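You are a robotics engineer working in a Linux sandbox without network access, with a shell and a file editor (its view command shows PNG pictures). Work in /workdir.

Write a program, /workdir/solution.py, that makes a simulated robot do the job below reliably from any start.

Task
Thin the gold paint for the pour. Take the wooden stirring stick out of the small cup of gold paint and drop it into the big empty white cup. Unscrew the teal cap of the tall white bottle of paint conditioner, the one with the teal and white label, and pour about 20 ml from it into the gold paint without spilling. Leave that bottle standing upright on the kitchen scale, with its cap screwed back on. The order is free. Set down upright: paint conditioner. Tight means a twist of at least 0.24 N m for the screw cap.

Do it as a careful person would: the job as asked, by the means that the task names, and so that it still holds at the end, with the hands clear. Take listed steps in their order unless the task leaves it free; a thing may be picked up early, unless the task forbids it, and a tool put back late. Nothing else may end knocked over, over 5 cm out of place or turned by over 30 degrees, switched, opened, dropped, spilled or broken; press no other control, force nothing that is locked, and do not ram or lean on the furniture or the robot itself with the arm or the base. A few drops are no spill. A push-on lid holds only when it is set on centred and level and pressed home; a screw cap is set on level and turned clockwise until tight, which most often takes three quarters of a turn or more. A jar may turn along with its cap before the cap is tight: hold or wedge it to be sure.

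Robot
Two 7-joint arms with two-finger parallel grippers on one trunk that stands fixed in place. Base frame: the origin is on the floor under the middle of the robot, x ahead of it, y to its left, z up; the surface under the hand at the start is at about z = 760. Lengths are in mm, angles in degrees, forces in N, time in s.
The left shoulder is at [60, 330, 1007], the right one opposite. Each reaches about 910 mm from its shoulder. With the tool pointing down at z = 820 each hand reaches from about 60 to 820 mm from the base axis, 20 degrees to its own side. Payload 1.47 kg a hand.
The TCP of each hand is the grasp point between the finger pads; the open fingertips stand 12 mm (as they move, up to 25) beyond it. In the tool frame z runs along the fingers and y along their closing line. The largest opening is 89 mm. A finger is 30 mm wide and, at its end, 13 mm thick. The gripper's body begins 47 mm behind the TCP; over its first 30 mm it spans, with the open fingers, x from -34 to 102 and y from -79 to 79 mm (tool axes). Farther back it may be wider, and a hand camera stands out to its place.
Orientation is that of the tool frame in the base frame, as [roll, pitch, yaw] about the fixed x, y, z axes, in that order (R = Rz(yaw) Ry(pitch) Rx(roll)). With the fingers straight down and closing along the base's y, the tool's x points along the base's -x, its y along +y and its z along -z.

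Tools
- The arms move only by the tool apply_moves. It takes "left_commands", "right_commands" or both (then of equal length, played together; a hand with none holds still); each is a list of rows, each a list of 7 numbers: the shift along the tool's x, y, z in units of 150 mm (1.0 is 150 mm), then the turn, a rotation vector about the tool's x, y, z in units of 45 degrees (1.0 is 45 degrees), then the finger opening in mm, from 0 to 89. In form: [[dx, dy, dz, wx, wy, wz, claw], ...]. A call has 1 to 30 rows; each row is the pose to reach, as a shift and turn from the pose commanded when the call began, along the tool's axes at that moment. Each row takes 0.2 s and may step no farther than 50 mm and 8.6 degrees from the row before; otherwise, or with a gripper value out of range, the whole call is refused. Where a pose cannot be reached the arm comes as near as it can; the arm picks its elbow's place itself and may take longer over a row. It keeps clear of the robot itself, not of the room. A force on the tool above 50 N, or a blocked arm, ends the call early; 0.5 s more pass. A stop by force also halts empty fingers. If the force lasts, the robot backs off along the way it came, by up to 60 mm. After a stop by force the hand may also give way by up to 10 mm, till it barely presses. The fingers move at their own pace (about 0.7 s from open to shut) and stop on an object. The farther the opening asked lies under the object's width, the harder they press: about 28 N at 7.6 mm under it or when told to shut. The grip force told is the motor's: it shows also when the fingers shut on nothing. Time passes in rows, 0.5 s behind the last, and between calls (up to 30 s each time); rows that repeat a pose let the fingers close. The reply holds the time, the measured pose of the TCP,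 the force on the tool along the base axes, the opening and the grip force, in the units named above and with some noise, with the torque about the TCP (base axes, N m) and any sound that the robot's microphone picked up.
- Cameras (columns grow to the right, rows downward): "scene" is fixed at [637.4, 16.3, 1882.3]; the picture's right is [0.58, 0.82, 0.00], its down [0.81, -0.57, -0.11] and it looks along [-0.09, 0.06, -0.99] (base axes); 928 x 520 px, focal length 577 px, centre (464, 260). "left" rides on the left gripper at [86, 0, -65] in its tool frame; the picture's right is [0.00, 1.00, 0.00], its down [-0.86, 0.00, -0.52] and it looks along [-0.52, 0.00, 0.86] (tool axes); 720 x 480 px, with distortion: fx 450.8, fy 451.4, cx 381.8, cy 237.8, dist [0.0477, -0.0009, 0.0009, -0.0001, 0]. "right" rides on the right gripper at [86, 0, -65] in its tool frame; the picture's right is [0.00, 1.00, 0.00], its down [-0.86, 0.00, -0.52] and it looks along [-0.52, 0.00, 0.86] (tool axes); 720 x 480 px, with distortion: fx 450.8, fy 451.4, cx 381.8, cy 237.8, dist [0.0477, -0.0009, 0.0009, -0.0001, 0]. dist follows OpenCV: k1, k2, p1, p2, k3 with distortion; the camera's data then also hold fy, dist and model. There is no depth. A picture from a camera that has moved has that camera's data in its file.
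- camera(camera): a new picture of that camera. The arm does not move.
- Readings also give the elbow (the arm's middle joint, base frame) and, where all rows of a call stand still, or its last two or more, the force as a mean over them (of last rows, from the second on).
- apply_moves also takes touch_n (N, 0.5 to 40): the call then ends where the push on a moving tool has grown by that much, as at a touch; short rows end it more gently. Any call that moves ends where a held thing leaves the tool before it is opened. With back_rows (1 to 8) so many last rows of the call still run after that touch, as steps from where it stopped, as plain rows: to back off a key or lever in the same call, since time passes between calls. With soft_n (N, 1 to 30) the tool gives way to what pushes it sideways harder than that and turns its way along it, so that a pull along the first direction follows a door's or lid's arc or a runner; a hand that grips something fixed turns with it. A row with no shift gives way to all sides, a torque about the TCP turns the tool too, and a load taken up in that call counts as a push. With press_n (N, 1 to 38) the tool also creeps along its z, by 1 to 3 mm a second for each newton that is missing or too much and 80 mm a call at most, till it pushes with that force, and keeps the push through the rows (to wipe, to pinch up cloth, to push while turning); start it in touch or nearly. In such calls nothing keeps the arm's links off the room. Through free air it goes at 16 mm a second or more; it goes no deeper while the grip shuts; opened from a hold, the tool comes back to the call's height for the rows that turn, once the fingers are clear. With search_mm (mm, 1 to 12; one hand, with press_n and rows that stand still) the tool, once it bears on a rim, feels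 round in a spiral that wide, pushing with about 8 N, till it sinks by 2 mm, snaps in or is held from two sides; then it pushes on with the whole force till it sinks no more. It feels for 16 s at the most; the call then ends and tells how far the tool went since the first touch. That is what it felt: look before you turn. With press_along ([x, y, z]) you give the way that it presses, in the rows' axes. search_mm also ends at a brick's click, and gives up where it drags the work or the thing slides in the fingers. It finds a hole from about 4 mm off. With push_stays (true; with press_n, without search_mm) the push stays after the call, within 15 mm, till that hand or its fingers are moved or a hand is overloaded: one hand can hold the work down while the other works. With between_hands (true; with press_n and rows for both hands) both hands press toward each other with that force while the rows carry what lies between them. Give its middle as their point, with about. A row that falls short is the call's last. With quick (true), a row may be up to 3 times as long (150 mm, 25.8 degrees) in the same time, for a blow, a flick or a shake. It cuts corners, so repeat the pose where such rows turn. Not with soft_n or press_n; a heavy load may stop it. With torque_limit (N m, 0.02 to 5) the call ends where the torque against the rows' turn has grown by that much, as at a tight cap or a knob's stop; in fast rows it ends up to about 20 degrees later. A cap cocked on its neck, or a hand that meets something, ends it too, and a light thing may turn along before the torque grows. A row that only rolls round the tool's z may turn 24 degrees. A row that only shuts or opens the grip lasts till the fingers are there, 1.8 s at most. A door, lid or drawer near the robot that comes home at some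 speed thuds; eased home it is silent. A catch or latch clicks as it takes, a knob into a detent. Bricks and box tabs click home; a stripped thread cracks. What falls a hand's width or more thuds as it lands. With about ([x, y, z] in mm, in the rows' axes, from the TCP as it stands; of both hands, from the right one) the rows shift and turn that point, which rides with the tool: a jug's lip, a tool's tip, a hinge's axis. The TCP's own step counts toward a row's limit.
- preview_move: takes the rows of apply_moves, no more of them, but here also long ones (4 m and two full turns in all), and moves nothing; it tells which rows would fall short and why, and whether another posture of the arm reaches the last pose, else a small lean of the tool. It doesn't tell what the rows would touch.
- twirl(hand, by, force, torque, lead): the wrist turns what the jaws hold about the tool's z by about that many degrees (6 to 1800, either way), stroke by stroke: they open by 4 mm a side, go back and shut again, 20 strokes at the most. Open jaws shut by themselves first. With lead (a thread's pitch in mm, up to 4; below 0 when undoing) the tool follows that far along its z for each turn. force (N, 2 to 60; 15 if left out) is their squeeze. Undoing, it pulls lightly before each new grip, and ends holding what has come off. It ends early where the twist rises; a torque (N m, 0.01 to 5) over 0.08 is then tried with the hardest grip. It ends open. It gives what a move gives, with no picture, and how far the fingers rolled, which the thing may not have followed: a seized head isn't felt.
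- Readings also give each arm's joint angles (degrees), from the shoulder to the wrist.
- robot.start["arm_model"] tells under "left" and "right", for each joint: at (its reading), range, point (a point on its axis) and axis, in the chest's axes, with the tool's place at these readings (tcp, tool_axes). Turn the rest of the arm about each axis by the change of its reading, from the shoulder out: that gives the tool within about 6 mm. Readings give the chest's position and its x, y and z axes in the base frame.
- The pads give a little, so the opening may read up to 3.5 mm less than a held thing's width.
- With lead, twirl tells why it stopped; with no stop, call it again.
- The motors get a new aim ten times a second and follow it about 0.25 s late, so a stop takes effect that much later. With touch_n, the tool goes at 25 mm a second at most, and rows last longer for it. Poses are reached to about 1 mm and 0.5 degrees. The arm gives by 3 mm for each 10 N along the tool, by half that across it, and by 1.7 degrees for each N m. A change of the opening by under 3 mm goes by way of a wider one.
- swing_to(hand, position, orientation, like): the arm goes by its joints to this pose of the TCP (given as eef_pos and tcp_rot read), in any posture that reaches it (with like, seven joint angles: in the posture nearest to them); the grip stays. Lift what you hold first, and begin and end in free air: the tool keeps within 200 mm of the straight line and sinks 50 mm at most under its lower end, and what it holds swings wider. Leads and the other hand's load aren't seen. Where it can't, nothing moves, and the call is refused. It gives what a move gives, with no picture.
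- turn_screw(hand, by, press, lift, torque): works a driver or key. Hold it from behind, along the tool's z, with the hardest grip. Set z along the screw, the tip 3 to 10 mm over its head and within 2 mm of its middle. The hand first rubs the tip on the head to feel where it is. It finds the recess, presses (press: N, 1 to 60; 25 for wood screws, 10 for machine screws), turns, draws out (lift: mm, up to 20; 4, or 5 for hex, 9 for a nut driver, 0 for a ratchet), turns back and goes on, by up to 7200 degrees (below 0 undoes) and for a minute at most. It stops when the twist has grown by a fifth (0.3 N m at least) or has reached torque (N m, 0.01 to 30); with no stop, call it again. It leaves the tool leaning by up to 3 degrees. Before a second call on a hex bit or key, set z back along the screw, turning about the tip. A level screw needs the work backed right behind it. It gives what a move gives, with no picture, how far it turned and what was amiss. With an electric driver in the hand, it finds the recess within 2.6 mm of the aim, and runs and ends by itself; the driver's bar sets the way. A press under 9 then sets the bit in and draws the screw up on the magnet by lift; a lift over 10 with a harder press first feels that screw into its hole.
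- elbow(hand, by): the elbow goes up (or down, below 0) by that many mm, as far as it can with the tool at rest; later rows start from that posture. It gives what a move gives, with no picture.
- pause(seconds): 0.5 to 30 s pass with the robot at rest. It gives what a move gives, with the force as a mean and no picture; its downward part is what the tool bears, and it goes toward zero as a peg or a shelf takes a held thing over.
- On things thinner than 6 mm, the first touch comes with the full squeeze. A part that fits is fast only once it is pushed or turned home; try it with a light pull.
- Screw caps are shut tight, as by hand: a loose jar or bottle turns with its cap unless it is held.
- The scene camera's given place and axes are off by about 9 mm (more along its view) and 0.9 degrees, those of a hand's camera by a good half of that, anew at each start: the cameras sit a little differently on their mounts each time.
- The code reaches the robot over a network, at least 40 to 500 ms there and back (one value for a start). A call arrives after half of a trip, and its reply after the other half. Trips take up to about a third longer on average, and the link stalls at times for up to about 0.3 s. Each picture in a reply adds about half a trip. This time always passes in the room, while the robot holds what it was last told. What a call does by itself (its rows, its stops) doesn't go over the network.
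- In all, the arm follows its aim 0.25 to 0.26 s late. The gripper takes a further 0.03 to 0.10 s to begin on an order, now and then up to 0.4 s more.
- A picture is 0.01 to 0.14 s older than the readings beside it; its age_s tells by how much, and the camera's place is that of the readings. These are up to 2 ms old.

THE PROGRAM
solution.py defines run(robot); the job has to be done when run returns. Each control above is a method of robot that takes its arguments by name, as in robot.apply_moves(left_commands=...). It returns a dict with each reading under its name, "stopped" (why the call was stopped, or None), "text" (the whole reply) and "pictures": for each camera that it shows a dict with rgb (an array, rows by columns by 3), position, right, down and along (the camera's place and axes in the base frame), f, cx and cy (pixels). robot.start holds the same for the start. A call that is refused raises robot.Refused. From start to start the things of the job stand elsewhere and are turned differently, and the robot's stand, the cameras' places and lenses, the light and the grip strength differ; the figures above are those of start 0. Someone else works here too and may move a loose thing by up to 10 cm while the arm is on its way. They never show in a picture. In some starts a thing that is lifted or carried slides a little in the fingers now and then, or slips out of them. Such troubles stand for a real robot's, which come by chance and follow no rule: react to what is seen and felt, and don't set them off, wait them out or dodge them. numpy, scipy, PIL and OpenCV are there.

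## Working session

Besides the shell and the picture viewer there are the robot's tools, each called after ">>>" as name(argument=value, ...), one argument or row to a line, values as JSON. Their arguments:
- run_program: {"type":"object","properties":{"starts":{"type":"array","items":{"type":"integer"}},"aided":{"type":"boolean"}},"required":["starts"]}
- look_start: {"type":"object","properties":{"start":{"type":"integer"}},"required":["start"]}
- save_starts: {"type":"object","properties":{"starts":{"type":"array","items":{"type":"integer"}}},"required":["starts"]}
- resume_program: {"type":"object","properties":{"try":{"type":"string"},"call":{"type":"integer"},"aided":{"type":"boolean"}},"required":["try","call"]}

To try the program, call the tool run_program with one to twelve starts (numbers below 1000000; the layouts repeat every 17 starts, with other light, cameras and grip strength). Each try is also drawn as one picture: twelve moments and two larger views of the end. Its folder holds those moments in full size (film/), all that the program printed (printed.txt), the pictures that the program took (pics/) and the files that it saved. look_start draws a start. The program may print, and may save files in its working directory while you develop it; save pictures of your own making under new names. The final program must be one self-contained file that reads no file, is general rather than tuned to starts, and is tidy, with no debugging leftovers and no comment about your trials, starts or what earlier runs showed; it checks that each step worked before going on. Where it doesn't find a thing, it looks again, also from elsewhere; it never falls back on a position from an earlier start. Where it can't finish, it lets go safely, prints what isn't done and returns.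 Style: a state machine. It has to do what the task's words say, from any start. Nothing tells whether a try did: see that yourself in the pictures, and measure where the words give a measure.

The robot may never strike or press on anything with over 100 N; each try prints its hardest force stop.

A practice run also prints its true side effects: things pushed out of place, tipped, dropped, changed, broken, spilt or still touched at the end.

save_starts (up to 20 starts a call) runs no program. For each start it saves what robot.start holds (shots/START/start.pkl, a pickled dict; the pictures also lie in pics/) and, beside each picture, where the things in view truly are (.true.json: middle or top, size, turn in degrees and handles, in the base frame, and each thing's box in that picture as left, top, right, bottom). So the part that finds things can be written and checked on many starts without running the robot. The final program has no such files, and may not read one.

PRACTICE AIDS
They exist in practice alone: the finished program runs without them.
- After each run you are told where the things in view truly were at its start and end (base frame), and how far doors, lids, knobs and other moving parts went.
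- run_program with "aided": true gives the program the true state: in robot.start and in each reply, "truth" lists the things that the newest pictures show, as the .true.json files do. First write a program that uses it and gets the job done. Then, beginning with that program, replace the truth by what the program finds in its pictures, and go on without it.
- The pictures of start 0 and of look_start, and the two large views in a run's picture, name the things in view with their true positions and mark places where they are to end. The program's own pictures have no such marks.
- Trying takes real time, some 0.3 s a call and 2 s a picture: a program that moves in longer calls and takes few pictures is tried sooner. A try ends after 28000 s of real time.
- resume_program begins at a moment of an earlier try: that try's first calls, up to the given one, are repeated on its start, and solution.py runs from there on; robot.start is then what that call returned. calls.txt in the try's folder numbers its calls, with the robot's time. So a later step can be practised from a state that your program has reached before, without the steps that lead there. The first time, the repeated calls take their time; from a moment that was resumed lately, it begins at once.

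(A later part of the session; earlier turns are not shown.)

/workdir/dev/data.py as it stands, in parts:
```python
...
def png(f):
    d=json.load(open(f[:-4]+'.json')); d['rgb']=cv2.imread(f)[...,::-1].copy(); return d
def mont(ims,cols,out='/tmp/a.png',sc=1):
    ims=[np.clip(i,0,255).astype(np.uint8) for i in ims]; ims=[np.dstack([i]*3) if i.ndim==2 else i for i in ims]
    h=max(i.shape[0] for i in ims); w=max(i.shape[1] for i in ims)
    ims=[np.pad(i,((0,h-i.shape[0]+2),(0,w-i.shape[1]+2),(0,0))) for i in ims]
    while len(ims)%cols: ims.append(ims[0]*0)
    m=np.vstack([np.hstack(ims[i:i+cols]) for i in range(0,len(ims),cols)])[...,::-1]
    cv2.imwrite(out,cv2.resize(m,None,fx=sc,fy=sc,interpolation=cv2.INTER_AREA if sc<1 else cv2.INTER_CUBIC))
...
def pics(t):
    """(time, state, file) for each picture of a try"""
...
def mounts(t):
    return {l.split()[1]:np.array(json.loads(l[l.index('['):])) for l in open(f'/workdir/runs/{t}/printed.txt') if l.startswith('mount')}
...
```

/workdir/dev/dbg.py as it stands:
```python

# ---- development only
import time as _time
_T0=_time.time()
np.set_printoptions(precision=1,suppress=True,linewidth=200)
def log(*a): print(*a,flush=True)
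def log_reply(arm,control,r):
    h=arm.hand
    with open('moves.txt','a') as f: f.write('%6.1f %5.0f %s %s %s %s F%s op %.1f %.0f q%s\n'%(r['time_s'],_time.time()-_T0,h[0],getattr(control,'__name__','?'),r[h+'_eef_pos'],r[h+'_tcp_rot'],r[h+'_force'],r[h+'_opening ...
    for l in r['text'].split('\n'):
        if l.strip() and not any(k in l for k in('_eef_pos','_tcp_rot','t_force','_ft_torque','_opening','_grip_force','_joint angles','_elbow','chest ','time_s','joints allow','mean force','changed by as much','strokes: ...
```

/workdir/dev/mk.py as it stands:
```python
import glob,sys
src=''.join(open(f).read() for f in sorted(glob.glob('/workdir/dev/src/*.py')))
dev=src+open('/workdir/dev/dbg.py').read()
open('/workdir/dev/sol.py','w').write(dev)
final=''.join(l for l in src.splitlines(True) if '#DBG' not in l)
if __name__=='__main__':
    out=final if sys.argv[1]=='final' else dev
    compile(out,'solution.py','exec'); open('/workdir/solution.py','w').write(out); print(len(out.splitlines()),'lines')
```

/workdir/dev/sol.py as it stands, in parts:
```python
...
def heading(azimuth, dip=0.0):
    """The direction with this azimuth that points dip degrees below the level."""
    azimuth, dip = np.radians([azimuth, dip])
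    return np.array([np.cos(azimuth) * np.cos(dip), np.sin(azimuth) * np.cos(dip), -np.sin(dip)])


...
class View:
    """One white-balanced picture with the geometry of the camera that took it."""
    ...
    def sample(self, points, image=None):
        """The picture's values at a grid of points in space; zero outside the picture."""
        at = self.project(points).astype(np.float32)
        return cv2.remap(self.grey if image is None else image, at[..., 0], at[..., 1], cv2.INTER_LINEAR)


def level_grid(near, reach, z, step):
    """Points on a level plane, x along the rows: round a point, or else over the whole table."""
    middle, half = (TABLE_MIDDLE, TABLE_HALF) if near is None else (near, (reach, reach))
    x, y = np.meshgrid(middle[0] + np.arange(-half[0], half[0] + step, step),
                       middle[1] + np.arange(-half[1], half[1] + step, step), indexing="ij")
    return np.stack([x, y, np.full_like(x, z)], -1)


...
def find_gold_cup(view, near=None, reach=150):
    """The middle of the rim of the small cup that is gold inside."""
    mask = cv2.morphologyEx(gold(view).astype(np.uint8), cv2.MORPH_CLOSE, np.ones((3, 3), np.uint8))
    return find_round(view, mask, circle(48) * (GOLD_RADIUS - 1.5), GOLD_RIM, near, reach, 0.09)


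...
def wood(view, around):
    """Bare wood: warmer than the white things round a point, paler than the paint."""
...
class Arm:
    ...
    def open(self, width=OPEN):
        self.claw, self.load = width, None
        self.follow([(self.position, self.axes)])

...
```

>>> run_program(
  starts=[0,1,2,11,13,14],
)

```text
start 0: the program ran to its end; ended at 238 s after 129 calls; force stops 0; side effects: conditioner is still touched; picture: runs/011_start0/film.png
truly, at the start (base frame, mm): gold stirring stick middle [860.0, 73.0, 852.0], turned -145.0 degrees; big cup middle [385.0, -171.0, 819.0], turned 158.0 degrees; paint conditioner bottle middle [485.0, 176.0, 869.0], turned 9.0 degrees; gold paint cup middle [874.0, 82.0, 829.0], turned -90.0 degrees; kitchen scale pan top [538.0, 20.0, 778.0], turned -90.0 degrees; screw cap middle [485.0, 176.0, 973.0], turned 9.0 degrees; kitchen scale tare button middle [434.0, -35.0, 779.0], slid to -0.0 (shut 0.0, open 2.0); kitchen scale middle [520.0, 20.0, 769.0], turned -90.0 degrees
truly, at the end (base frame, mm): big cup middle [385.0, -171.0, 819.0], turned 158.0 degrees; paint conditioner bottle middle [680.0, 152.0, 871.0], turned 68.0 degrees; gold paint cup middle [874.0, 82.0, 829.0], turned -90.0 degrees; kitchen scale pan top [538.0, 20.0, 778.0], turned -90.0 degrees; canvas middle [901.0, 100.0, 791.0], turned -90.0 degrees; absorbent pad middle [957.0, 102.0, 761.0]; squeeze bottle middle [997.0, -148.0, 829.0], turned -90.0 degrees; gold paint flip lid middle [873.0, -240.0, 858.0], turned to -0.0 degrees (shut 0.0, open 150.0); flip-top cap middle [873.0, -240.0, 848.0], turned -168.0 degrees; metallic gold paint bottle middle [873.0, -240.0, 806.0], turned -168.0 degrees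; kitchen scale middle [520.0, 20.0, 769.0], turned -90.0 degrees; screw cap middle [833.0, -314.0, 893.0], turned -162.0 degrees; screw cap middle [586.0, -139.0, 769.0], turned 21.0 degrees; silicone oil bottle middle [833.0, -314.0, 829.0], turned -162.0 degrees; hair dryer switch middle [787.0, 433.0, 785.0], slid to -0.0 (shut 0.0, open 20.0); kitchen scale tare button middle [434.0, -35.0, 779.0], slid to -0.0 (shut 0.0, open 2.0)
truly, parts that move: kitchen scale tare button slides from 0 (shut) to 2 (open) mm: -0 at the start, -0 to -0 on the way, -0 at the end; gold paint flip lid turns from 0 (shut) to 150 (open) degrees: -0 at the start, -0 to -0 on the way, -0 at the end; hair dryer switch slides from 0 (shut) to 20 (open) mm: -0 at the start, -0 to -0 on the way, -0 at the end
== calibrate 0.0
mount right [-1.799, 4.613, 8.521, 0.912, 0.403, 0.157]
mount left [-1.394, -5.093, 5.513, -0.03, 0.043, -0.723]
== take_stick 35.1
gold [873.2  82.1 858. ] level 831.625 stick (array([ 833.6,   54.6,  900.2, -144.8,   56.1,   47. ]), 0.46519959773436115)
== drop_stick 65.7
big cup [ 384. -172.  878.]
== take_bottle 86.2
bottle [485.2 174.9 760. ] [  0.2  -4.9 140.5]
bottle [485.2 176.2 760. ] [-2.  -0.7 69.2]
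== set_on_scale 118.7
== unscrew 134.0
cap [ 536.6   21.4 1000. ] 1001.7918238519733
   >> 190.4 fingers rolled: -510.0
   >> 190.4 stopped: it has come off its thread and is still held
== put_cap_down 190.4
cap down [ 585.6 -138.7  784.9]
== weigh 206.9
grams 624
grams 624
poured 0.0
== carry_to_paint 218.4
spout [872.5  81.5 858. ] -24.99560644041837
   >> 237.9 stopped in row 11 (left hand): the held thing left the tool; the commanded pose is now the measured one
carry_to_paint: the bottle slipped out of the fingers
== recover_bottle 237.9
recover_bottle: the bottle is lost
== recover_bottle 237.9
recover_bottle: the bottle is lost
== recover_bottle 237.9
recover_bottle: the bottle is lost
== recover_bottle 237.9
recover_bottle: the bottle is lost
== recover_bottle 237.9
recover_bottle: the bottle is lost
Giving up at the step 'recover_bottle'.
Not done: 20 ml poured, cap screwed on, bottle on the scale.

start 1: the program ran to its end; ended at 408 s after 225 calls; force stops 0; side effects: none; picture: runs/011_start1/film.png
truly, at the start (base frame, mm): gold stirring stick middle [810.0, 22.0, 852.0], turned -145.0 degrees; big cup middle [419.0, -191.0, 819.0], turned 103.0 degrees; paint conditioner bottle middle [375.0, 363.0, 869.0], turned 2.0 degrees; gold paint cup middle [824.0, 32.0, 829.0], turned -90.0 degrees; kitchen scale pan top [488.0, -30.0, 778.0], turned -90.0 degrees; screw cap middle [375.0, 363.0, 973.0], turned 2.0 degrees; kitchen scale tare button middle [384.0, -85.0, 779.0], slid to -0.0 (shut 0.0, open 2.0); kitchen scale middle [470.0, -30.0, 769.0], turned -90.0 degrees
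truly, at the end (base frame, mm): gold stirring stick middle [417.0, -193.0, 821.0], turned 21.0 degrees; big cup middle [419.0, -191.0, 819.0], turned 103.0 degrees; paint conditioner bottle middle [489.0, -31.0, 887.0], turned -3.0 degrees; gold paint cup middle [825.0, 32.0, 829.0], turned -90.0 degrees; screw cap middle [489.0, -31.0, 991.0], turned -2.0 degrees; kitchen scale tare button middle [384.0, -85.0, 779.0], slid to -0.0 (shut 0.0, open 2.0); kitchen scale middle [470.0, -30.0, 769.0], turned -90.0 degrees
truly, parts that move: kitchen scale tare button slides from 0 (shut) to 2 (open) mm: -0 at the start, -0 to -0 on the way, -0 at the end; gold paint flip lid turns from 0 (shut) to 150 (open) degrees: -0 at the start, -0 to -0 on the way, -0 at the end; hair dryer switch slides from 0 (shut) to 20 (open) mm: -0 at the start, -0 to -0 on the way, -0 at the end
== calibrate 0.0
mount right [1.258, 0.655, 0.837, 0.036, 0.096, 0.277]
mount left [-3.771, -4.069, 7.556, -0.066, 0.006, -0.31]
== take_stick 38.7
gold [824.6  32.  858. ] level 831.5 stick (array([ 784.8,    4.7,  899.4, -144.6,   56.3,   48.5]), 0.5326289217239781)
== drop_stick 70.8
big cup [ 418. -192.  878.]
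== take_bottle 96.3
bottle [375.8 360.6 760. ] [ -0.2  11.6 155.1]
bottle [374.2 362.4 760. ] [ 0.8 -2.5 68.9]
== set_on_scale 137.6
== unscrew 155.2
cap [ 489.2  -30.9 1000. ] 1001.5335518717231
   >> 209.0 fingers rolled: -510.0
   >> 209.0 stopped: it has come off its thread and is still held
== put_cap_down 209.0
cap down [ 598.9 -190.5  784.7]
== weigh 226.4
grams 624
grams 624
poured 0.0
== carry_to_paint 237.7
spout [824.7  31.1 858. ] -33.343280317061456
== pour 261.7
aim [824.6  31.1 858. ] [-96.5   2.1   0.6] 0.9884885
dose t 269.8 tilt 79.00 is 78.90 V -0.8 q 0.27 w 0.00
dose t 271.3 tilt 79.70 is 79.80 V -1.1 q 0.27 w 0.00
dose t 272.7 tilt 80.40 is 80.40 V -1.1 q 0.27 w 0.00
dose t 274.1 tilt 81.10 is 81.20 V -0.8 q 0.27 w 0.00
dose t 275.4 tilt 81.80 is 81.60 V -0.8 q 0.27 w 0.00
dose t 276.8 tilt 82.50 is 82.60 V -0.8 q 0.27 w 0.00
dose t 278.2 tilt 83.20 is 83.20 V -1.1 q 0.27 w 0.00
dose t 279.6 tilt 83.90 is 83.80 V -1.5 q 0.18 w 2.10
dose t 281.0 tilt 84.30 is 84.60 V 1.2 q 0.19 w 3.13
dose t 282.4 tilt 84.20 is 84.00 V 5.1 q 0.26 w 1.00
dose t 283.7 tilt 84.45 is 84.60 V 7.5 q 0.24 w 2.96
dose t 285.1 tilt 84.55 is 84.60 V 12.0 q 0.23 w 2.58
dose t 286.5 tilt 84.65 is 84.40 V 13.6 q 0.27 w 0.96
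dose t 287.9 tilt 84.90 is 85.00 V 17.5 q 0.26 w 1.85
== stand_up 287.9
after V 21.0
== set_on_scale 296.7
== weigh 317.3
grams 602
grams 602
poured 22.0
== take_cap 321.4
cap [ 598.3 -190.7  778. ] 779.3416382076549
== screw_on 339.7
mouth [489. -31. 997.] 0.9676425 held (array([-0.3, -0.1,  7.7, -0.9]), 0.9633101135880936) [-0.1 -0.   7.2] [489.1 -30.6 906.2]
touched True [-0.8 -0.1 10.9]
   >> 363.8 the right tool went since the first touch: [1.2, 0.5, -10.6]
   >> 363.8 stopped in row 4 (right hand): it sank and bears again, or is held from two sides; the commanded pose is now the measured one
felt in [0.8 0.6 0.2]
== tighten 363.8
   >> 391.2 fingers rolled: 332.0
   >> 391.2 stopped: the twist at the wrist rose to the torque asked for
cap [ 488.4  -31.6 1000. ] 1001.1996631482414
tight True 1001.1996631482414 1001.5335518717231
== clear_hands 397.8
Done, with 22 ml poured.

start 2: the program ran to its end; ended at 375 s after 229 calls; force stops 0; side effects: none; picture: runs/011_start2/film.png
truly, at the start (base frame, mm): gold stirring stick middle [810.0, 22.0, 852.0], turned -145.0 degrees; big cup middle [601.0, -331.0, 819.0], turned -11.0 degrees; paint conditioner bottle middle [429.0, 348.0, 869.0], turned 68.0 degrees; gold paint cup middle [824.0, 32.0, 829.0], turned -90.0 degrees; kitchen scale pan top [488.0, -30.0, 778.0], turned -90.0 degrees; screw cap middle [429.0, 348.0, 973.0], turned 68.0 degrees; kitchen scale tare button middle [384.0, -85.0, 779.0], slid to -0.0 (shut 0.0, open 2.0); kitchen scale middle [470.0, -30.0, 769.0], turned -90.0 degrees
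truly, at the end (base frame, mm): big cup middle [601.0, -331.0, 819.0], turned -11.0 degrees; paint conditioner bottle middle [493.0, -35.0, 887.0], turned 73.0 degrees; gold paint cup middle [824.0, 32.0, 829.0], turned -90.0 degrees; screw cap middle [493.0, -35.0, 991.0], turned 68.0 degrees; kitchen scale tare button middle [384.0, -85.0, 779.0], slid to -0.0 (shut 0.0, open 2.0); kitchen scale middle [470.0, -30.0, 769.0], turned -90.0 degrees; screw cap middle [783.0, -364.0, 893.0], turned -162.0 degrees; black paint cup middle [680.0, -425.0, 789.0], turned -90.0 degrees
truly, parts that move: kitchen scale tare button slides from 0 (shut) to 2 (open) mm: -0 at the start, -0 to -0 on the way, -0 at the end; gold paint flip lid turns from 0 (shut) to 150 (open) degrees: -0 at the start, -0 to -0 on the way, -0 at the end; hair dryer switch slides from 0 (shut) to 20 (open) mm: -0 at the start, -0 to -0 on the way, -0 at the end
57425646)
== drop_stick 66.0
big cup [ 602. -330.  878.]
== take_bottle 84.2
bottle [429.  348.1 760. ] [  0.9   6.4 142.5]
bottle [428.3 349.  760. ] [-1.1 -2.9 67.3]
== set_on_scale 115.0
== unscrew 130.8
cap [ 489.4  -29.5 1000. ] 1001.6630148581244
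   >> 182.2 fingers rolled: -510.0
   >> 182.2 stopped: it has come off its thread and is still held
== put_cap_down 182.2
cap down [ 440.5 -187.8  784.7]
== weigh 198.6
grams 624
grams 624
poured 0.0
== carry_to_paint 209.0
spout [824.1  31.5 858. ] -33.34173509973908
== pour 231.5
aim [824.1  31.6 858. ] [-93.2   2.5  -1.4] 0.987813
dose t 238.2 tilt 79.00 is 79.30 V 1.0 q 0.20 w 0.00
dose t 239.3 tilt 79.70 is 79.80 V 1.0 q 0.21 w 0.00
dose t 240.7 tilt 80.40 is 80.40 V 1.0 q 0.20 w 0.00
dose t 241.8 tilt 81.10 is 81.00 V 1.0 q 0.20 w 0.00
dose t 243.1 tilt 81.80 is 81.60 V 0.6 q 0.21 w 0.00
dose t 244.2 tilt 82.50 is 82.70 V 1.0 q 0.21 w 1.68
dose t 245.3 tilt 82.90 is 82.60 V -1.7 q 0.19 w 0.00
dose t 246.4 tilt 83.15 is 83.30 V -1.7 q 0.15 w 2.16
dose t 247.5 tilt 83.25 is 83.40 V 0.6 q 0.21 w 2.04
dose t 248.6 tilt 83.35 is 83.40 V 1.3 q 0.21 w 0.00
dose t 249.7 tilt 83.60 is 83.40 V 2.1 q 0.24 w 0.89
dose t 250.8 tilt 83.85 is 84.00 V 2.5 q 0.22 w 0.96
dose t 251.9 tilt 84.10 is 84.00 V 5.3 q 0.25 w 1.88
dose t 253.2 tilt 84.20 is 84.40 V 8.1 q 0.22 w 3.47
dose t 254.2 tilt 84.10 is 84.20 V 11.0 q 0.26 w 2.67
dose t 255.3 tilt 84.20 is 84.20 V 12.6 q 0.25 w 3.28
dose t 256.5 tilt 84.10 is 84.10 V 13.9 q 0.26 w 1.38
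dose t 257.8 tilt 84.35 is 84.10 V 15.2 q 0.24 w 0.70
dose t 258.8 tilt 84.60 is 84.90 V 15.6 q 0.22 w 2.65
dose t 259.9 tilt 84.70 is 84.30 V 19.5 q 0.26 w 1.13
== stand_up 259.9
after V 22.1
== set_on_scale 268.9
== weigh 288.0
grams 601
grams 601
poured 23.0
== take_cap 291.6
cap [ 441.3 -186.2  778. ] 779.2831473874326
== screw_on 311.7
mouth [492.5 -35.  997. ] 0.97343427 held (array([ 0. , -0.2,  5.5, -0. ]), 0.7182039944330908) [-0.  -0.   6.9] [490.8 -32.1 905.8]
touched True [1.  0.1 9.9]
   >> 330.9 the right tool went since the first touch: [0.8, 0.6, -10.4]
   >> 330.9 stopped in row 4 (right hand): it sank and bears again, or is held from two sides; the commanded pose is now the measured one
felt in [ 2.4  1.  -0.3]
== tighten 330.9
   >> 358.5 fingers rolled: 321.0
   >> 358.5 stopped: the twist at the wrist rose to the torque asked for
cap [ 492.5  -34.9 1000. ] 1001.6856195592816
tight True 1001.6856195592816 1001.6630148581244
== clear_hands 365.2
Done, with 23 ml poured.

start 11: the program ran to its end; ended at 112 s after 69 calls; force stops 0; side effects: none; picture: runs/011_start11/film.png
truly, at the start (base frame, mm): gold stirring stick middle [860.0, -28.0, 852.0], turned -145.0 degrees; big cup middle [628.0, -464.0, 819.0], turned -109.0 degrees; paint conditioner bottle middle [415.0, 273.0, 869.0], turned 79.0 degrees; gold paint cup middle [874.0, -18.0, 829.0], turned -90.0 degrees; kitchen scale pan top [538.0, -80.0, 778.0], turned -90.0 degrees; screw cap middle [415.0, 273.0, 973.0], turned 79.0 degrees; kitchen scale tare button middle [434.0, -135.0, 779.0], slid to -0.0 (shut 0.0, open 2.0); kitchen scale middle [520.0, -80.0, 769.0], turned -90.0 degrees
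truly, at the end (base frame, mm): gold stirring stick middle [860.0, -28.0, 852.0], turned -145.0 degrees; big cup middle [628.0, -464.0, 819.0], turned -109.0 degrees; paint conditioner bottle middle [415.0, 273.0, 869.0], turned 79.0 degrees; gold paint cup middle [874.0, -18.0, 829.0], turned -90.0 degrees; kitchen scale pan top [538.0, -80.0, 778.0], turned -90.0 degrees; canvas middle [900.0, 0.0, 791.0], turned -90.0 degrees; absorbent pad middle [956.0, 1.0, 761.0]; nozzle cap middle [997.0, -249.0, 914.0], turned -90.0 degrees; screw cap middle [415.0, 273.0, 973.0], turned 79.0 degrees; squeeze bottle middle [997.0, -249.0, 829.0], turned -90.0 degrees; gold paint flip lid middle [873.0, -340.0, 858.0], turned to -0.0 degrees (shut 0.0, open 150.0); metallic gold paint bottle middle [873.0, -340.0, 806.0], turned -168.0 degrees; screw cap middle [833.0, -414.0, 893.0], turned -162.0 degrees; kitchen scale middle [520.0, -80.0, 769.0], turned -90.0 degrees; silicone oil bottle middle [833.0, -414.0, 829.0], turned -162.0 degrees; jar lid middle [1103.0, -321.0, 828.0], turned -152.0 degrees
truly, parts that move: kitchen scale tare button slides from 0 (shut) to 2 (open) mm: -0 at the start, -0 to -0 on the way, -0 at the end; gold paint flip lid turns from 0 (shut) to 150 (open) degrees: -0 at the start, -0 to -0 on the way, -0 at the end; hair dryer switch slides from 0 (shut) to 20 (open) mm: -0 at the start, -0 to -0 on the way, -0 at the end
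== calibrate 0.0
mount right [-1.572, 2.692, -7.472, -0.324, -0.172, -0.179]
mount left [2.563, 3.003, -4.819, 0.15, -1.005, -0.545]
== take_stick 34.6
gold [874.7 -17.6 858. ] level 831.5 stick (array([ 844.3,  -38.3,  876.5, -145.4,   47.4,   21.2]), 3.493058142980833)
take_stick: the stick isn't to be seen in the gold paint
== take_stick 48.3
gold [874.7 -17.4 858. ] level 831.625 stick (array([ 845. ,  -37.3,  874.4, -147.9,   46.4,   18.5]), 3.8628280912241935)
take_stick: the stick isn't to be seen in the gold paint
== take_stick 63.4
gold [874.6 -17.6 858. ] level 831.5 stick (array([ 844.1,  -38.2,  873.5, -147.1,   43.8,   20.1]), 3.6188583409897954)
take_stick: the stick isn't to be seen in the gold paint
== take_stick 78.9
gold [874.8 -17.7 858. ] level 831.25 stick (array([ 844.3,  -37.5,  874.8, -149.6,   46.6,   19.5]), 3.7290618821739088)
take_stick: the stick isn't to be seen in the gold paint
== take_stick 94.5
gold [874.5 -17.5 858. ] level 831.75 stick (array([ 843.4,  -38.9,  876.1, -146.2,   47.5,   23.6]), 3.3178059710890393)
take_stick: the stick isn't to be seen in the gold paint
Giving up at the step 'take_stick'.
Not done: stick in the big cup, 20 ml poured, bottle on the scale, cap screwed on.

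start 13: the program ran to its end; ended at 379 s after 210 calls; force stops 0; side effects: none; picture: runs/011_start13/film.png
truly, at the start (base frame, mm): gold stirring stick middle [810.0, -28.0, 852.0], turned -145.0 degrees; big cup middle [442.0, -358.0, 819.0], turned 25.0 degrees; paint conditioner bottle middle [378.0, 172.0, 869.0], turned -148.0 degrees; gold paint cup middle [824.0, -18.0, 829.0], turned -90.0 degrees; kitchen scale pan top [488.0, -80.0, 778.0], turned -90.0 degrees; screw cap middle [378.0, 172.0, 973.0], turned -148.0 degrees; kitchen scale tare button middle [384.0, -135.0, 779.0], slid to -0.0 (shut 0.0, open 2.0); kitchen scale middle [470.0, -80.0, 769.0], turned -90.0 degrees
truly, at the end (base frame, mm): gold stirring stick middle [458.0, -360.0, 817.0], turned -2.0 degrees; big cup middle [442.0, -358.0, 819.0], turned 25.0 degrees; paint conditioner bottle middle [488.0, -82.0, 887.0], turned -117.0 degrees; gold paint cup middle [824.0, -19.0, 829.0], turned -90.0 degrees; screw cap middle [488.0, -82.0, 991.0], turned -121.0 degrees; kitchen scale tare button middle [384.0, -135.0, 779.0], slid to -0.0 (shut 0.0, open 2.0); kitchen scale middle [470.0, -80.0, 769.0], turned -90.0 degrees; screw cap middle [783.0, -414.0, 893.0], turned -162.0 degrees; black paint cup middle [680.0, -475.0, 789.0], turned -90.0 degrees
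truly, parts that move: kitchen scale tare button slides from 0 (shut) to 2 (open) mm: -0 at the start, -0 to -0 on the way, -0 at the end; gold paint flip lid turns from 0 (shut) to 150 (open) degrees: -0 at the start, -0 to -0 on the way, -0 at the end; hair dryer switch slides from 0 (shut) to 20 (open) mm: -0 at the start, -0 to -0 on the way, -0 at the end
== calibrate 0.0
mount right [1.249, 2.343, -4.482, 0.186, -0.154, -0.436]
mount left [0.626, 2.401, 6.468, -0.346, 0.266, -0.536]
== take_stick 32.2
gold [824.3 -18.3 858. ] level 831.5 stick (array([ 784.5,  -46.1,  900.1, -144.9,   56.7,   48.7]), 0.616584644021607)
== drop_stick 59.7
big cup [ 442. -360.  878.]
== take_bottle 81.6
bottle [377.1 171.4 760. ] [  0.3  -2.7 142.9]
bottle [377.5 172.5 760. ] [ 0.   0.6 68.2]
== set_on_scale 111.9
== unscrew 128.8
cap [ 488.2  -81.1 1000. ] 1001.826855237748
   >> 180.7 fingers rolled: -510.0
   >> 180.7 stopped: it has come off its thread and is still held
== put_cap_down 180.7
cap down [ 597.7 -238.3  784.7]
== weigh 197.6
grams 624
grams 624
poured 0.0
== carry_to_paint 210.3
spout [823.6 -19.4 858. ] -32.59364116327151
== pour 234.6
aim [823.6 -19.4 858. ] [-98.3   3.7   0. ] 0.9826273
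dose t 242.4 tilt 79.00 is 79.20 V 0.4 q 0.21 w 0.00
dose t 243.7 tilt 79.70 is 79.70 V 0.4 q 0.21 w 0.00
dose t 245.0 tilt 80.40 is 80.30 V 0.4 q 0.21 w 0.00
dose t 246.3 tilt 81.10 is 81.40 V 0.0 q 0.22 w 0.00
dose t 247.7 tilt 81.80 is 81.50 V 0.0 q 0.22 w 0.00
dose t 249.0 tilt 82.50 is 82.60 V 0.0 q 0.22 w 0.00
dose t 250.3 tilt 83.20 is 83.30 V 0.0 q 0.20 w 1.52
dose t 252.4 tilt 83.60 is 83.50 V 0.8 q 0.23 w 0.00
dose t 253.7 tilt 83.85 is 84.20 V 1.9 q 0.26 w 0.39
dose t 255.1 tilt 84.10 is 83.70 V 5.5 q 0.24 w 0.36
dose t 256.4 tilt 84.35 is 84.30 V 7.1 q 0.22 w 2.94
dose t 257.7 tilt 84.45 is 84.30 V 10.7 q 0.25 w 1.55
dose t 259.0 tilt 84.55 is 85.00 V 13.2 q 0.26 w 3.10
dose t 260.4 tilt 84.45 is 84.30 V 17.5 q 0.26 w 3.23
== stand_up 260.4
after V 19.7
== set_on_scale 268.9
== weigh 289.0
grams 603
grams 603
poured 21.0
== take_cap 293.1
cap [ 597.3 -238.5  778. ] 779.5883280316616
== screw_on 309.1
mouth [488.8 -82.2 997. ] 0.96052647 held (array([ 0.8,  0.9,  6. , -0.3]), 0.9030399068472486) [ 0.4 -0.   6.9] [487.7 -79.6 906.7]
touched True [-0.3 -0.2 11. ]
   >> 334.4 the right tool went since the first touch: [1.1, 1.6, -10.6]
   >> 334.4 stopped in row 4 (right hand): it sank and bears again, or is held from two sides; the commanded pose is now the measured one
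felt in [1.4 1.3 0.2]
== tighten 334.4
   >> 362.3 fingers rolled: 331.0
   >> 362.3 stopped: the twist at the wrist rose to the torque asked for
cap [ 488.3  -82.7 1000. ] 1002.1099214966933
tight True 1002.1099214966933 1001.826855237748
== clear_hands 368.8
Done, with 21 ml poured.

start 14: the program ran to its end; ended at 365 s after 223 calls; force stops 0; side effects: none; picture: runs/011_start14/film.png
truly, at the start (base frame, mm): gold stirring stick middle [860.0, 72.0, 852.0], turned -145.0 degrees; big cup middle [590.0, -133.0, 819.0], turned -103.0 degrees; paint conditioner bottle middle [443.0, 420.0, 869.0], turned -79.0 degrees; gold paint cup middle [874.0, 82.0, 829.0], turned -90.0 degrees; kitchen scale pan top [538.0, 20.0, 778.0], turned -90.0 degrees; screw cap middle [443.0, 420.0, 973.0], turned -79.0 degrees
truly, at the end (base frame, mm): gold stirring stick middle [588.0, -133.0, 821.0], turned 19.0 degrees; big cup middle [590.0, -133.0, 819.0], turned -103.0 degrees; paint conditioner bottle middle [540.0, 16.0, 887.0], turned -83.0 degrees; gold paint cup middle [874.0, 82.0, 829.0], turned -90.0 degrees; screw cap middle [540.0, 16.0, 991.0], turned -85.0 degrees; kitchen scale tare button middle [434.0, -35.0, 779.0], slid to -0.0 (shut 0.0, open 2.0); kitchen scale middle [520.0, 20.0, 769.0], turned -90.0 degrees
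truly, parts that move: kitchen scale tare button slides from 0 (shut) to 2 (open) mm: -0 at the start, -0 to -0 on the way, -0 at the end; gold paint flip lid turns from 0 (shut) to 150 (open) degrees: -0 at the start, -0 to -0 on the way, -0 at the end; hair dryer switch slides from 0 (shut) to 20 (open) mm: -0 at the start, -0 to -0 on the way, -0 at the end
== calibrate 0.0
mount right [3.116, -3.045, -6.255, 0.46, -0.748, -0.29]
mount left [1.708, 2.976, -6.657, 0.224, 0.034, -0.02]
== take_stick 36.1
gold [874.3  82.9 858. ] level 831.5 stick (array([ 834.4,   55.1,  900.9, -144.8,   56.3,   48.2]), 0.5030720838068387)
== drop_stick 59.3
big cup [ 590. -134.  878.]
== take_bottle 83.2
bottle [440.8 421.8 760. ] [ -1.3 -11.5 128. ]
bottle [440.  423.1 760. ] [ 0.1 -2.2 71.1]
== set_on_scale 114.7
== unscrew 131.4
cap [ 538.7   17.3 1000. ] 1001.3962465175259
   >> 186.3 fingers rolled: -510.0
   >> 186.3 stopped: it has come off its thread and is still held
== put_cap_down 186.3
cap down [ 407.5 -136.8  784.6]
== weigh 201.5
grams 624
grams 624
poured 0.0
== carry_to_paint 212.1
spout [873.6  82.1 858. ] -24.949908558289433
== pour 234.1
aim [873.7  82.2 858. ] [-96.9   3.1   4.3] 0.98829174
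dose t 240.6 tilt 79.00 is 79.00 V -1.1 q 0.27 w 0.00
dose t 241.8 tilt 79.70 is 79.60 V -1.1 q 0.27 w 0.00
dose t 242.7 tilt 80.40 is 80.60 V -0.8 q 0.26 w 0.00
dose t 243.6 tilt 81.10 is 81.20 V -0.8 q 0.27 w 0.00
dose t 244.5 tilt 81.80 is 81.80 V -0.8 q 0.27 w 0.00
dose t 245.5 tilt 82.50 is 82.30 V -1.1 q 0.27 w 0.00
dose t 246.4 tilt 83.20 is 83.30 V -1.1 q 0.27 w 0.89
dose t 247.3 tilt 83.75 is 83.90 V -1.5 q 0.20 w 1.41
dose t 248.3 tilt 84.00 is 83.90 V 1.2 q 0.22 w 1.00
dose t 249.3 tilt 84.25 is 83.90 V 2.7 q 0.24 w 0.00
dose t 250.3 tilt 84.50 is 84.80 V 5.9 q 0.24 w 3.17
dose t 251.2 tilt 84.40 is 84.40 V 9.5 q 0.26 w 1.77
dose t 252.3 tilt 84.50 is 84.40 V 12.8 q 0.27 w 0.88
dose t 253.4 tilt 84.75 is 85.10 V 14.1 q 0.24 w 3.72
dose t 254.3 tilt 84.65 is 84.50 V 19.2 q 0.26 w 1.38
== stand_up 254.3
after V 20.5
== set_on_scale 263.0
== weigh 282.2
grams 602
grams 602
poured 22.0
== take_cap 285.8
cap [ 403.8 -136.7  778. ] 778.6735610487254
== screw_on 304.8
mouth [539.5  16.5 997. ] 0.9806992 held (array([ 1. , -0.4,  6.4,  0.9]), 1.0121423404407828) [1.4 0.  6.7] [537.2  20.2 906. ]
touched True [ 0.6 -0.5 11.1]
   >> 323.1 the right tool went since the first touch: [1.3, 0.5, -10.5]
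   >> 323.1 stopped in row 4 (right hand): it sank and bears again, or is held from two sides; the commanded pose is now the measured one
felt in [ 2.3 -0.   0.1]
== tighten 323.1
   >> 350.3 fingers rolled: 321.0
   >> 350.3 stopped: the twist at the wrist rose to the torque asked for
cap [ 539.1   15.6 1000. ] 1001.5105020993864
tight True 1001.5105020993864 1001.3962465175259
== clear_hands 356.9
Done, with 22 ml poured.
```

```bash
cd /workdir/dev; tail -12 ../runs/011_start0/moves.txt | cut -c1-150; ls ../runs/011_start0/film; cat > t8.py <<'E'
from data import *
import mk, sol
from sol import *
t='011_start11'; P=pics(t); M=mounts(t); ims=[]
for tm,st,f in P:
    if st=='take_stick' and 'right' in f and len(ims)<4:
        v=View(png(f),M['right']); cup=find_gold_cup(v,np.array([874,-18,858.])); w=wood(v,cup)
        ims+=[v.rgb[60:330,220:540],np.dstack([w*255]*3)[60:330,220:540]*0.5+0.5*v.rgb[60:330,220:540]]
        white = np.median(v.sample(level_grid(cup, 70, cup[2], 4), v.rgb).reshape(-1, 3), axis=0)
        top=np.array([834.5,-45.5,900.3]); al=heading(-145,-56)
        print(white,(v.sample((top-al*np.arange(3,50,5)[:,None])[None],cv2.GaussianBlur(v.rgb,(0,0),1.5))[0]/white).round(2).tolist())
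mont(ims,4,sc=1.3)
E
python3 t8.py
```

```text
 215.3   510 r call [455.3, -57.1, 1033.5] [-180.0, -0.1, -75.0] F[-0.5, 0.1, -0.7] op 51.6 0 q[-76, -61, 69, 101, 57, 103, 69]
 216.5   512 r call [455.3, -57.1, 1033.6] [-180.0, -0.1, -75.0] F[0.5, 0.3, 0.5] op 51.6 0 q[-76, -61, 69, 101, 57, 103, 69]
 218.4   515 r call [455.3, -57.1, 1033.5] [-180.0, -0.1, -75.0] F[-0.8, -0.7, -0.5] op 51.6 0 q[-76, -61, 69, 101, 57, 103, 69]
 220.4   521 l call [536.3, 23.1, 907.0] [10.5, 89.9, -44.4] F[-0.1, 0.4, -0.1] op 85.0 28 q[23, 18, -4, 140, 143, 73, 14]
 221.7   525 r call [453.4, -58.8, 1077.5] [-179.9, -0.1, -75.0] F[-0.2, 0.7, 0.3] op 51.6 0 q[-78, -58, 66, 94, 55, 107, 70]
 226.8   542 r call [821.6, -0.3, 1081.8] [-179.1, -68.0, 58.2] F[-0.1, -0.2, -0.9] op 51.6 0 q[-138, -61, 116, 56, 119, 66, -82]
 228.3   548 r call [821.6, -2.4, 995.4] [179.9, -68.1, 59.1] F[-0.6, 0.0, -0.1] op 51.6 0 q[-136, -64, 119, 63, 124, 65, -92]
 229.5   553 r call [821.6, -2.2, 995.8] [179.9, -68.1, 59.1] F[-0.7, 0.1, 0.4] op 51.6 0 q[-136, -64, 119, 63, 124, 65, -92]
 231.1   560 r call [823.6, -2.2, 927.4] [179.9, -68.1, 59.1] F[-0.1, 0.5, 0.3] op 51.6 0 q[-136, -69, 122, 63, 129, 64, -98]
 232.3   563 r call [823.6, -2.2, 927.6] [179.9, -68.1, 59.1] F[-0.6, -0.9, -0.7] op 51.6 0 q[-136, -69, 122, 63, 129, 64, -98]
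 235.2   572 l call [535.6, 23.5, 959.4] [2.4, 89.6, -52.6] F[-1.1, 1.4, 2.4] op 77.5 27 q[24, 9, -3, 141, 142, 66, 18]
 237.9   588 l call [681.9, 146.5, 965.1] [33.4, 89.3, -4.0] F[0.0, 2.4, 11.1] op 42.3 28 q[16, 20, -9, 124, 146, 61, 22]
00_0s.png
01_17s.png
02_37s.png
03_49s.png
04_66s.png
05_82s.png
06_97s.png
07_113s.png
08_134s.png
09_150s.png
10_205s.png
11_238s.png
[183.6 180.8 180.7] [[0.27000001072883606, 0.27000001072883606, 0.27000001072883606], [0.25, 0.25, 0.25], [0.20999999344348907, 0.20999999344348907, 0.20999999344348907], [0.28999999165534973, 0.28999999165534973, 0.2800000011920929], [0.41999998688697815, 0.4099999964237213, 0.3799999952316284], [0.8700000047683716, 0.8199999928474426, 0.7099999785423279], [0.8799999952316284, 0.8199999928474426, 0.7099999785423279], [0.8799999952316284, 0.8199999928474426, 0.699999988079071], [0.8500000238418579, 0.8100000023841858, 0.6800000071525574], [0.8299999833106995, 0.7599999904632568, 0.6100000143051147]]
[186.6 184.6 182.5] [[0.8600000143051147, 0.8100000023841858, 0.699999988079071], [0.8899999856948853, 0.8500000238418579, 0.7300000190734863], [0.8899999856948853, 0.8500000238418579, 0.7300000190734863], [0.8899999856948853, 0.8500000238418579, 0.7300000190734863], [0.8899999856948853, 0.8399999737739563, 0.7300000190734863], [0.8899999856948853, 0.8399999737739563, 0.7300000190734863], [0.8899999856948853, 0.8399999737739563, 0.7200000286102295], [0.8899999856948853, 0.8399999737739563, 0.7099999785423279], [0.8799999952316284, 0.8299999833106995, 0.699999988079071], [0.8600000143051147, 0.800000011920929, 0.6600000262260437]]
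```

View /tmp/a.png

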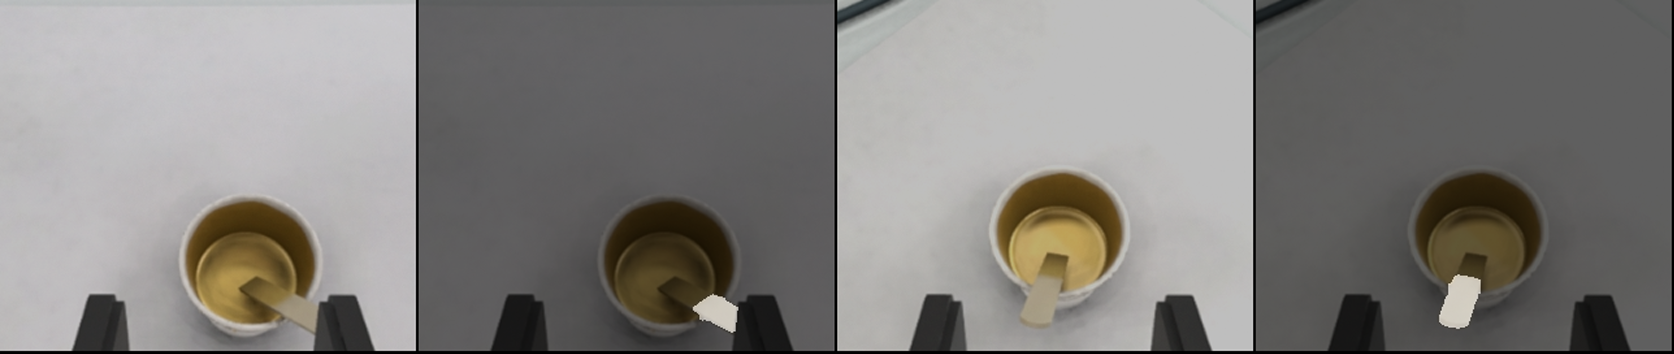

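View /workdir/runs/011_start0/film.png

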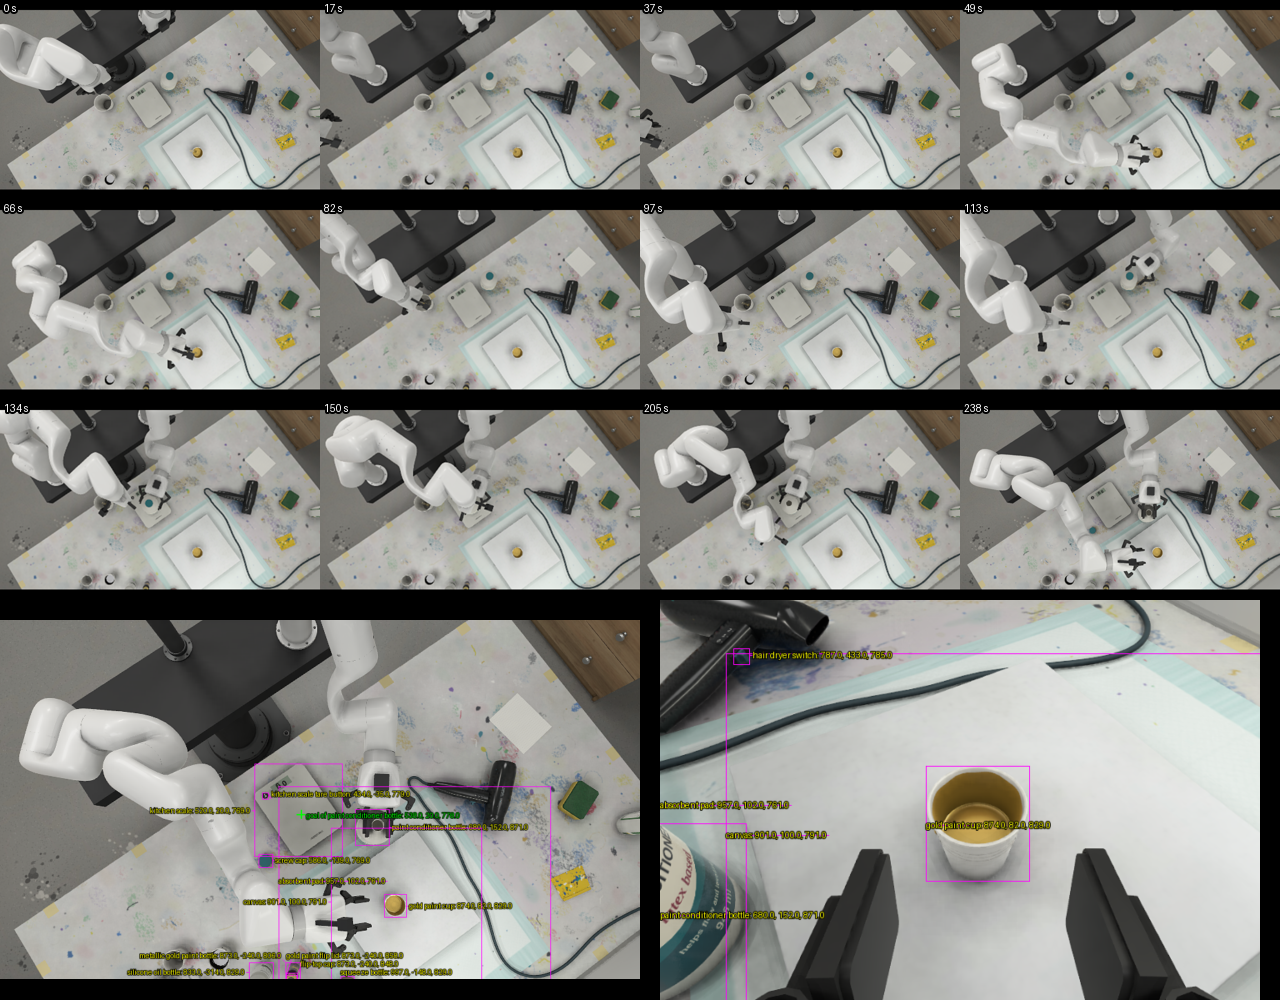

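```bash
cd /workdir/runs && python3 - <<'E'
import glob,re,json
for f in sorted(glob.glob('01[01]_start*/moves.txt')):
    out=[];prev=None
    for l in open(f):
        w=l.split()
        if w[2]!='l': continue
        a=re.findall(r'\[[^\]]*\]',l); p=json.loads(a[0]); F=json.loads(a[2]); op=float(w[w.index('op')+1]); g=float(w[w.index('op')+2])
        if g>5: out.append('%.0f:z%.0f/F%.0f/o%.1f'%(float(w[0]),p[2],F[2],op))
        elif prev: out.append('|')
        prev=g>5
    print(f[:-10],' '.join(o for o in out)[:1500]); print()
E
```

```text
010_start0 118:z887/F-0/o85.2 120:z935/F-6/o85.2 123:z935/F-7/o85.2 124:z937/F-5/o85.2 132:z905/F-4/o85.2 | 135:z905/F-0/o85.4 | 188:z905/F-0/o85.1 202:z957/F-6/o85.1 206:z957/F-6/o85.1 210:z958/F-7/o85.1 213:z907/F-6/o85.1 219:z955/F-6/o84.7 221:z959/F-6/o84.7 225:z959/F-7/o84.7 226:z936/F-6/o84.7 240:z906/F-4/o84.7 | 248:z905/F1/o84.7 262:z956/F-6/o84.7 266:z957/F-6/o84.7 269:z959/F-6/o84.7 272:z905/F-6/o84.7 277:z958/F-6/o84.7 280:z957/F-6/o84.7 284:z958/F-6/o83.5 285:z936/F-6/o83.5 298:z908/F-3/o83.0 | 305:z908/F0/o82.8 319:z958/F-6/o82.8 322:z956/F-6/o82.6 325:z958/F-6/o82.6 329:z907/F-6/o82.6 334:z956/F-6/o82.6 336:z958/F-6/o82.6 340:z960/F-6/o82.6 341:z935/F-6/o82.6 353:z916/F-3/o82.6 | 362:z906/F-0/o82.8

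010_start13 107:z887/F1/o85.2 109:z935/F-6/o85.2 112:z936/F-7/o85.2 113:z936/F-6/o85.2 122:z906/F-4/o85.2 | 125:z905/F0/o85.4 | 178:z905/F1/o85.4 193:z957/F-6/o84.8 197:z958/F-7/o84.8 200:z956/F-6/o83.8 203:z906/F-6/o83.8 208:z958/F-6/o83.8 211:z957/F-7/o83.1 214:z956/F-6/o83.1 216:z937/F-6/o83.1 229:z913/F-3/o83.1 | 238:z906/F-1/o82.9 252:z956/F-6/o82.9 256:z957/F-6/o82.9 259:z956/F-6/o82.9 262:z907/F-7/o82.9 268:z958/F-7/o82.9 270:z956/F-6/o82.9 274:z955/F-6/o82.9 276:z936/F-5/o82.9 287:z927/F-3/o82.9 | 297:z906/F-1/o83.0 311:z957/F-6/o83.0 315:z958/F-6/o83.0 318:z955/F-7/o83.0 321:z907/F-7/o83.0 326:z958/F-6/o83.0 329:z958/F-6/o83.0 333:z958/F-6/o83.0 334:z936/F-6/o83.0 347:z911/F-3/o83.0 | 356:z906/F0/o82.9

010_start14 111:z888/F0/o85.6 112:z937/F-7/o85.6 117:z938/F-6/o85.6 118:z936/F-7/o85.6 126:z906/F-3/o85.6 | 128:z906/F0/o85.5 | 183:z906/F-0/o84.9 196:z956/F-6/o84.9 200:z958/F-7/o84.9 202:z957/F-6/o84.9 206:z906/F-6/o84.9 211:z957/F-6/o84.9 213:z957/F-6/o84.9 217:z958/F-6/o84.9 218:z935/F-6/o84.9 230:z906/F-3/o84.9 | 237:z906/F0/o85.2 250:z955/F-6/o85.2 253:z959/F-6/o85.2 256:z958/F-6/o85.2 259:z906/F-6/o85.2 264:z958/F-6/o85.2 266:z956/F-6/o85.2 270:z957/F-5/o85.2 271:z936/F-6/o85.2 283:z906/F-4/o85.2 | 290:z906/F1/o85.0 303:z957/F-6/o85.0 306:z956/F-6/o85.0 310:z959/F-5/o85.0 314:z905/F-6/o85.0 319:z957/F-6/o85.0 321:z957/F-6/o85.0 324:z954/F-6/o85.0 326:z936/F-6/o85.0 338:z906/F-3/o85.0 | 345:z906/F-0/o85.2 |

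010_start3 108:z888/F1/o85.0 110:z935/F-5/o85.0 112:z936/F-6/o85.0 113:z936/F-6/o85.0 122:z906/F-4/o85.0 | 125:z906/F-0/o85.1 | 180:z906/F-0/o85.3 194:z957/F-7/o85.3 198:z957/F-6/o85.3 200:z957/F-7/o85.3 204:z906/F-6/o85.3 209:z957/F-6/o85.3 211:z957/F-6/o85.3 215:z959/F-6/o85.3 216:z935/F-7/o85.3 230:z906/F-4/o85.3 | 237:z906/F-0/o85.0 251:z957/F-7/o85.0 254:z958/F-6/o85.0 257:z956/F-6/o85.0 261:z907/F-5/o85.0 266:z957/F-5/o85.0 268:z957/F-5/o85.0 272:z958/F-7/o85.0 273:z936/F-6/o85.0 286:z906/F-3/o85.0 | 293:z906/F0/o84.9 308:z957/F-6/o84.9 312:z958/F-6/o84.9 314:z956/F-6/o84.9 318:z907/F-6/o84.9 323:z957/F-6/o84.9 326:z957/F-6/o84.9 330:z956/F-6/o84.9 331:z937/F-6/o84.9 345:z906/F-4/o84.9 | 352:z906/F1/o85.3 |

011_start0 119:z889/F-0/o85.3 120:z935/F-6/o85.3 123:z934/F-6/o85.3 124:z936/F-5/o85.3 133:z907/F-4/o85.3 | 135:z907/F0/o85.0 | 220:z907/F-0/o85.0 235:z959/F2/o77.5 238:z965/F11/o42.3

011_start1 138:z888/F-1/o85.2 139:z936/F-6/o85.2 144:z934/F-6/o85.2 145:z937/F-6/o85.2 154:z906/F-4/o85.2 | 157:z906/F1/o85.2 | 240:z906/F-0/o85.1 255:z957/F-6/o85.1 259:z957/F-6/o85.1 262:z957/F-5/o85.1 265:z907/F-5/o85.1 270:z902/F-6/o85.1 271:z901/F-5/o85.1 273:z900/F-5/o85.1 274:z901/F-6/o85.1 275:z901/F-7/o85.1 277:z901/F-6/o85.1 278:z901/F-7/o85.1 280:z901/F-5/o85.1 281:z900/F-7/o85.1 282:z901/F-7/o85.1 284:z902/F-6/o85.1 285:z901/F-7/o85.1 286:z900/F-6/o85.1 288:z902/F-6/o85.1 290:z903/F-6/o85.1 294:z957/F-7/o85.1 297:z958/F-6/o85.1 301:z958/F-6/o85.1 303:z937/F-6/o85.1 316:z906/F-4/o85.1 | 341:z906/F-0/o85.0 |

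011_start11 

011_start13 112:z888/F0/o85.1 114:z935/F-7/o85.1 118:z936/F-6/o85.1 119:z935/F-6/o85.1 128:z906/F-3/o85.1 | 131:z906/F-1/o85.2 | 213:z906/F0/o85.2 227:z956/F-6/o85.2 231:z957/F-6/o84.6 235:z959/F-5/o84.6 239:z904/F-6/o84.6 242:z901/F-6/o84.6 244:z901/F-7/o84.6 245:z901/F-6/o84.6 246:z901/F-6/o84.6 248:z900/F-7/o84.6 249:z901/F-5/o84.6 250:z902/F-6/o84.6 252:z901/F-7/o84.6 254:z901/F-6/o84.6 255:z901/F-6/o84.6 256:z901/F-5/o84.6 258:z901/F-6/o84.6 259:z901/F-6/o84.6 260:z902/F-6/o84.6 263:z902/F-6/o84.6 267:z959/F-6/o84.6 269:z956/F-6/o84.6 273:z958/F-6/o84.6 274:z936/F-6/o84.6 287:z911/F-3/o84.6 | 312:z907/F-1/o84.4 |

011_start14 115:z889/F-1/o85.1 117:z937/F-6/o85.1 122:z934/F-6/o85.1 122:z936/F-6/o85.1 130:z906/F-4/o85.1 | 133:z906/F1/o85.2 | 214:z906/F0/o85.2 227:z957/F-7/o85.2 231:z954/F-6/o85.2 234:z960/F-5/o85.2 238:z907/F-6/o85.2 241:z901/F-6/o85.2 242:z901/F-6/o85.2 243:z901/F-7/o85.2 244:z902/F-7/o85.2 244:z901/F-6/o85.2 246:z901/F-6/o85.2 246:z901/F-7/o85.2 247:z900/F-6/o85.2 248:z902/F-6/o85.2 249:z902/F-6/o85.2 250:z902/F-5/o85.2 251:z901/F-6/o85.2 252:z900/F-6/o85.2 253:z901/F-5/o85.2 254:z900/F-6/o85.2 257:z903/F-6/o85.2 260:z956/F-6/o85.2 263:z953/F-5/o85.2 267:z959/F-7/o85.2 268:z936/F-6/o85.2 280:z906/F-4/o85.2 | 306:z906/F-1/o85.1 |

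011_start2 115:z887/F-0/o83.6 117:z937/F-5/o83.6 121:z936/F-6/o82.6 122:z934/F-6/o82.6 130:z909/F-2/o82.6 | 133:z906/F0/o82.4 | 211:z906/F0/o82.5 224:z958/F-6/o82.5 228:z956/F-6/o82.5 232:z956/F-7/o82.5 235:z906/F-5/o82.5 238:z902/F-7/o82.5 239:z901/F-6/o82.5 241:z901/F-6/o82.5 242:z900/F-6/o82.5 243:z901/F-6/o82.5 244:z901/F-7/o82.5 245:z901/F-6/o82.5 246:z901/F-6/o82.5 248:z901/F-6/o82.5 249:z902/F-6/o82.5 250:z901/F-5/o82.5 251:z901/F-6/o82.5 252:z901/F-6/o82.5 253:z902/F-7/o82.5 254:z899/F-6/o82.5 255:z901/F-6/o82.5 256:z901/F-6/o82.5 258:z902/F-6/o82.5 259:z901/F-5/o82.5 260:z902/F-6/o82.5 262:z901/F-6/o82.5 266:z958/F-7/o82.5 269:z956/F-6/o82.5 273:z959/F-6/o82.5 274:z935/F-6/o82.5 287:z910/F-3/o82.5 | 314:z906/F1/o82.7 |
```

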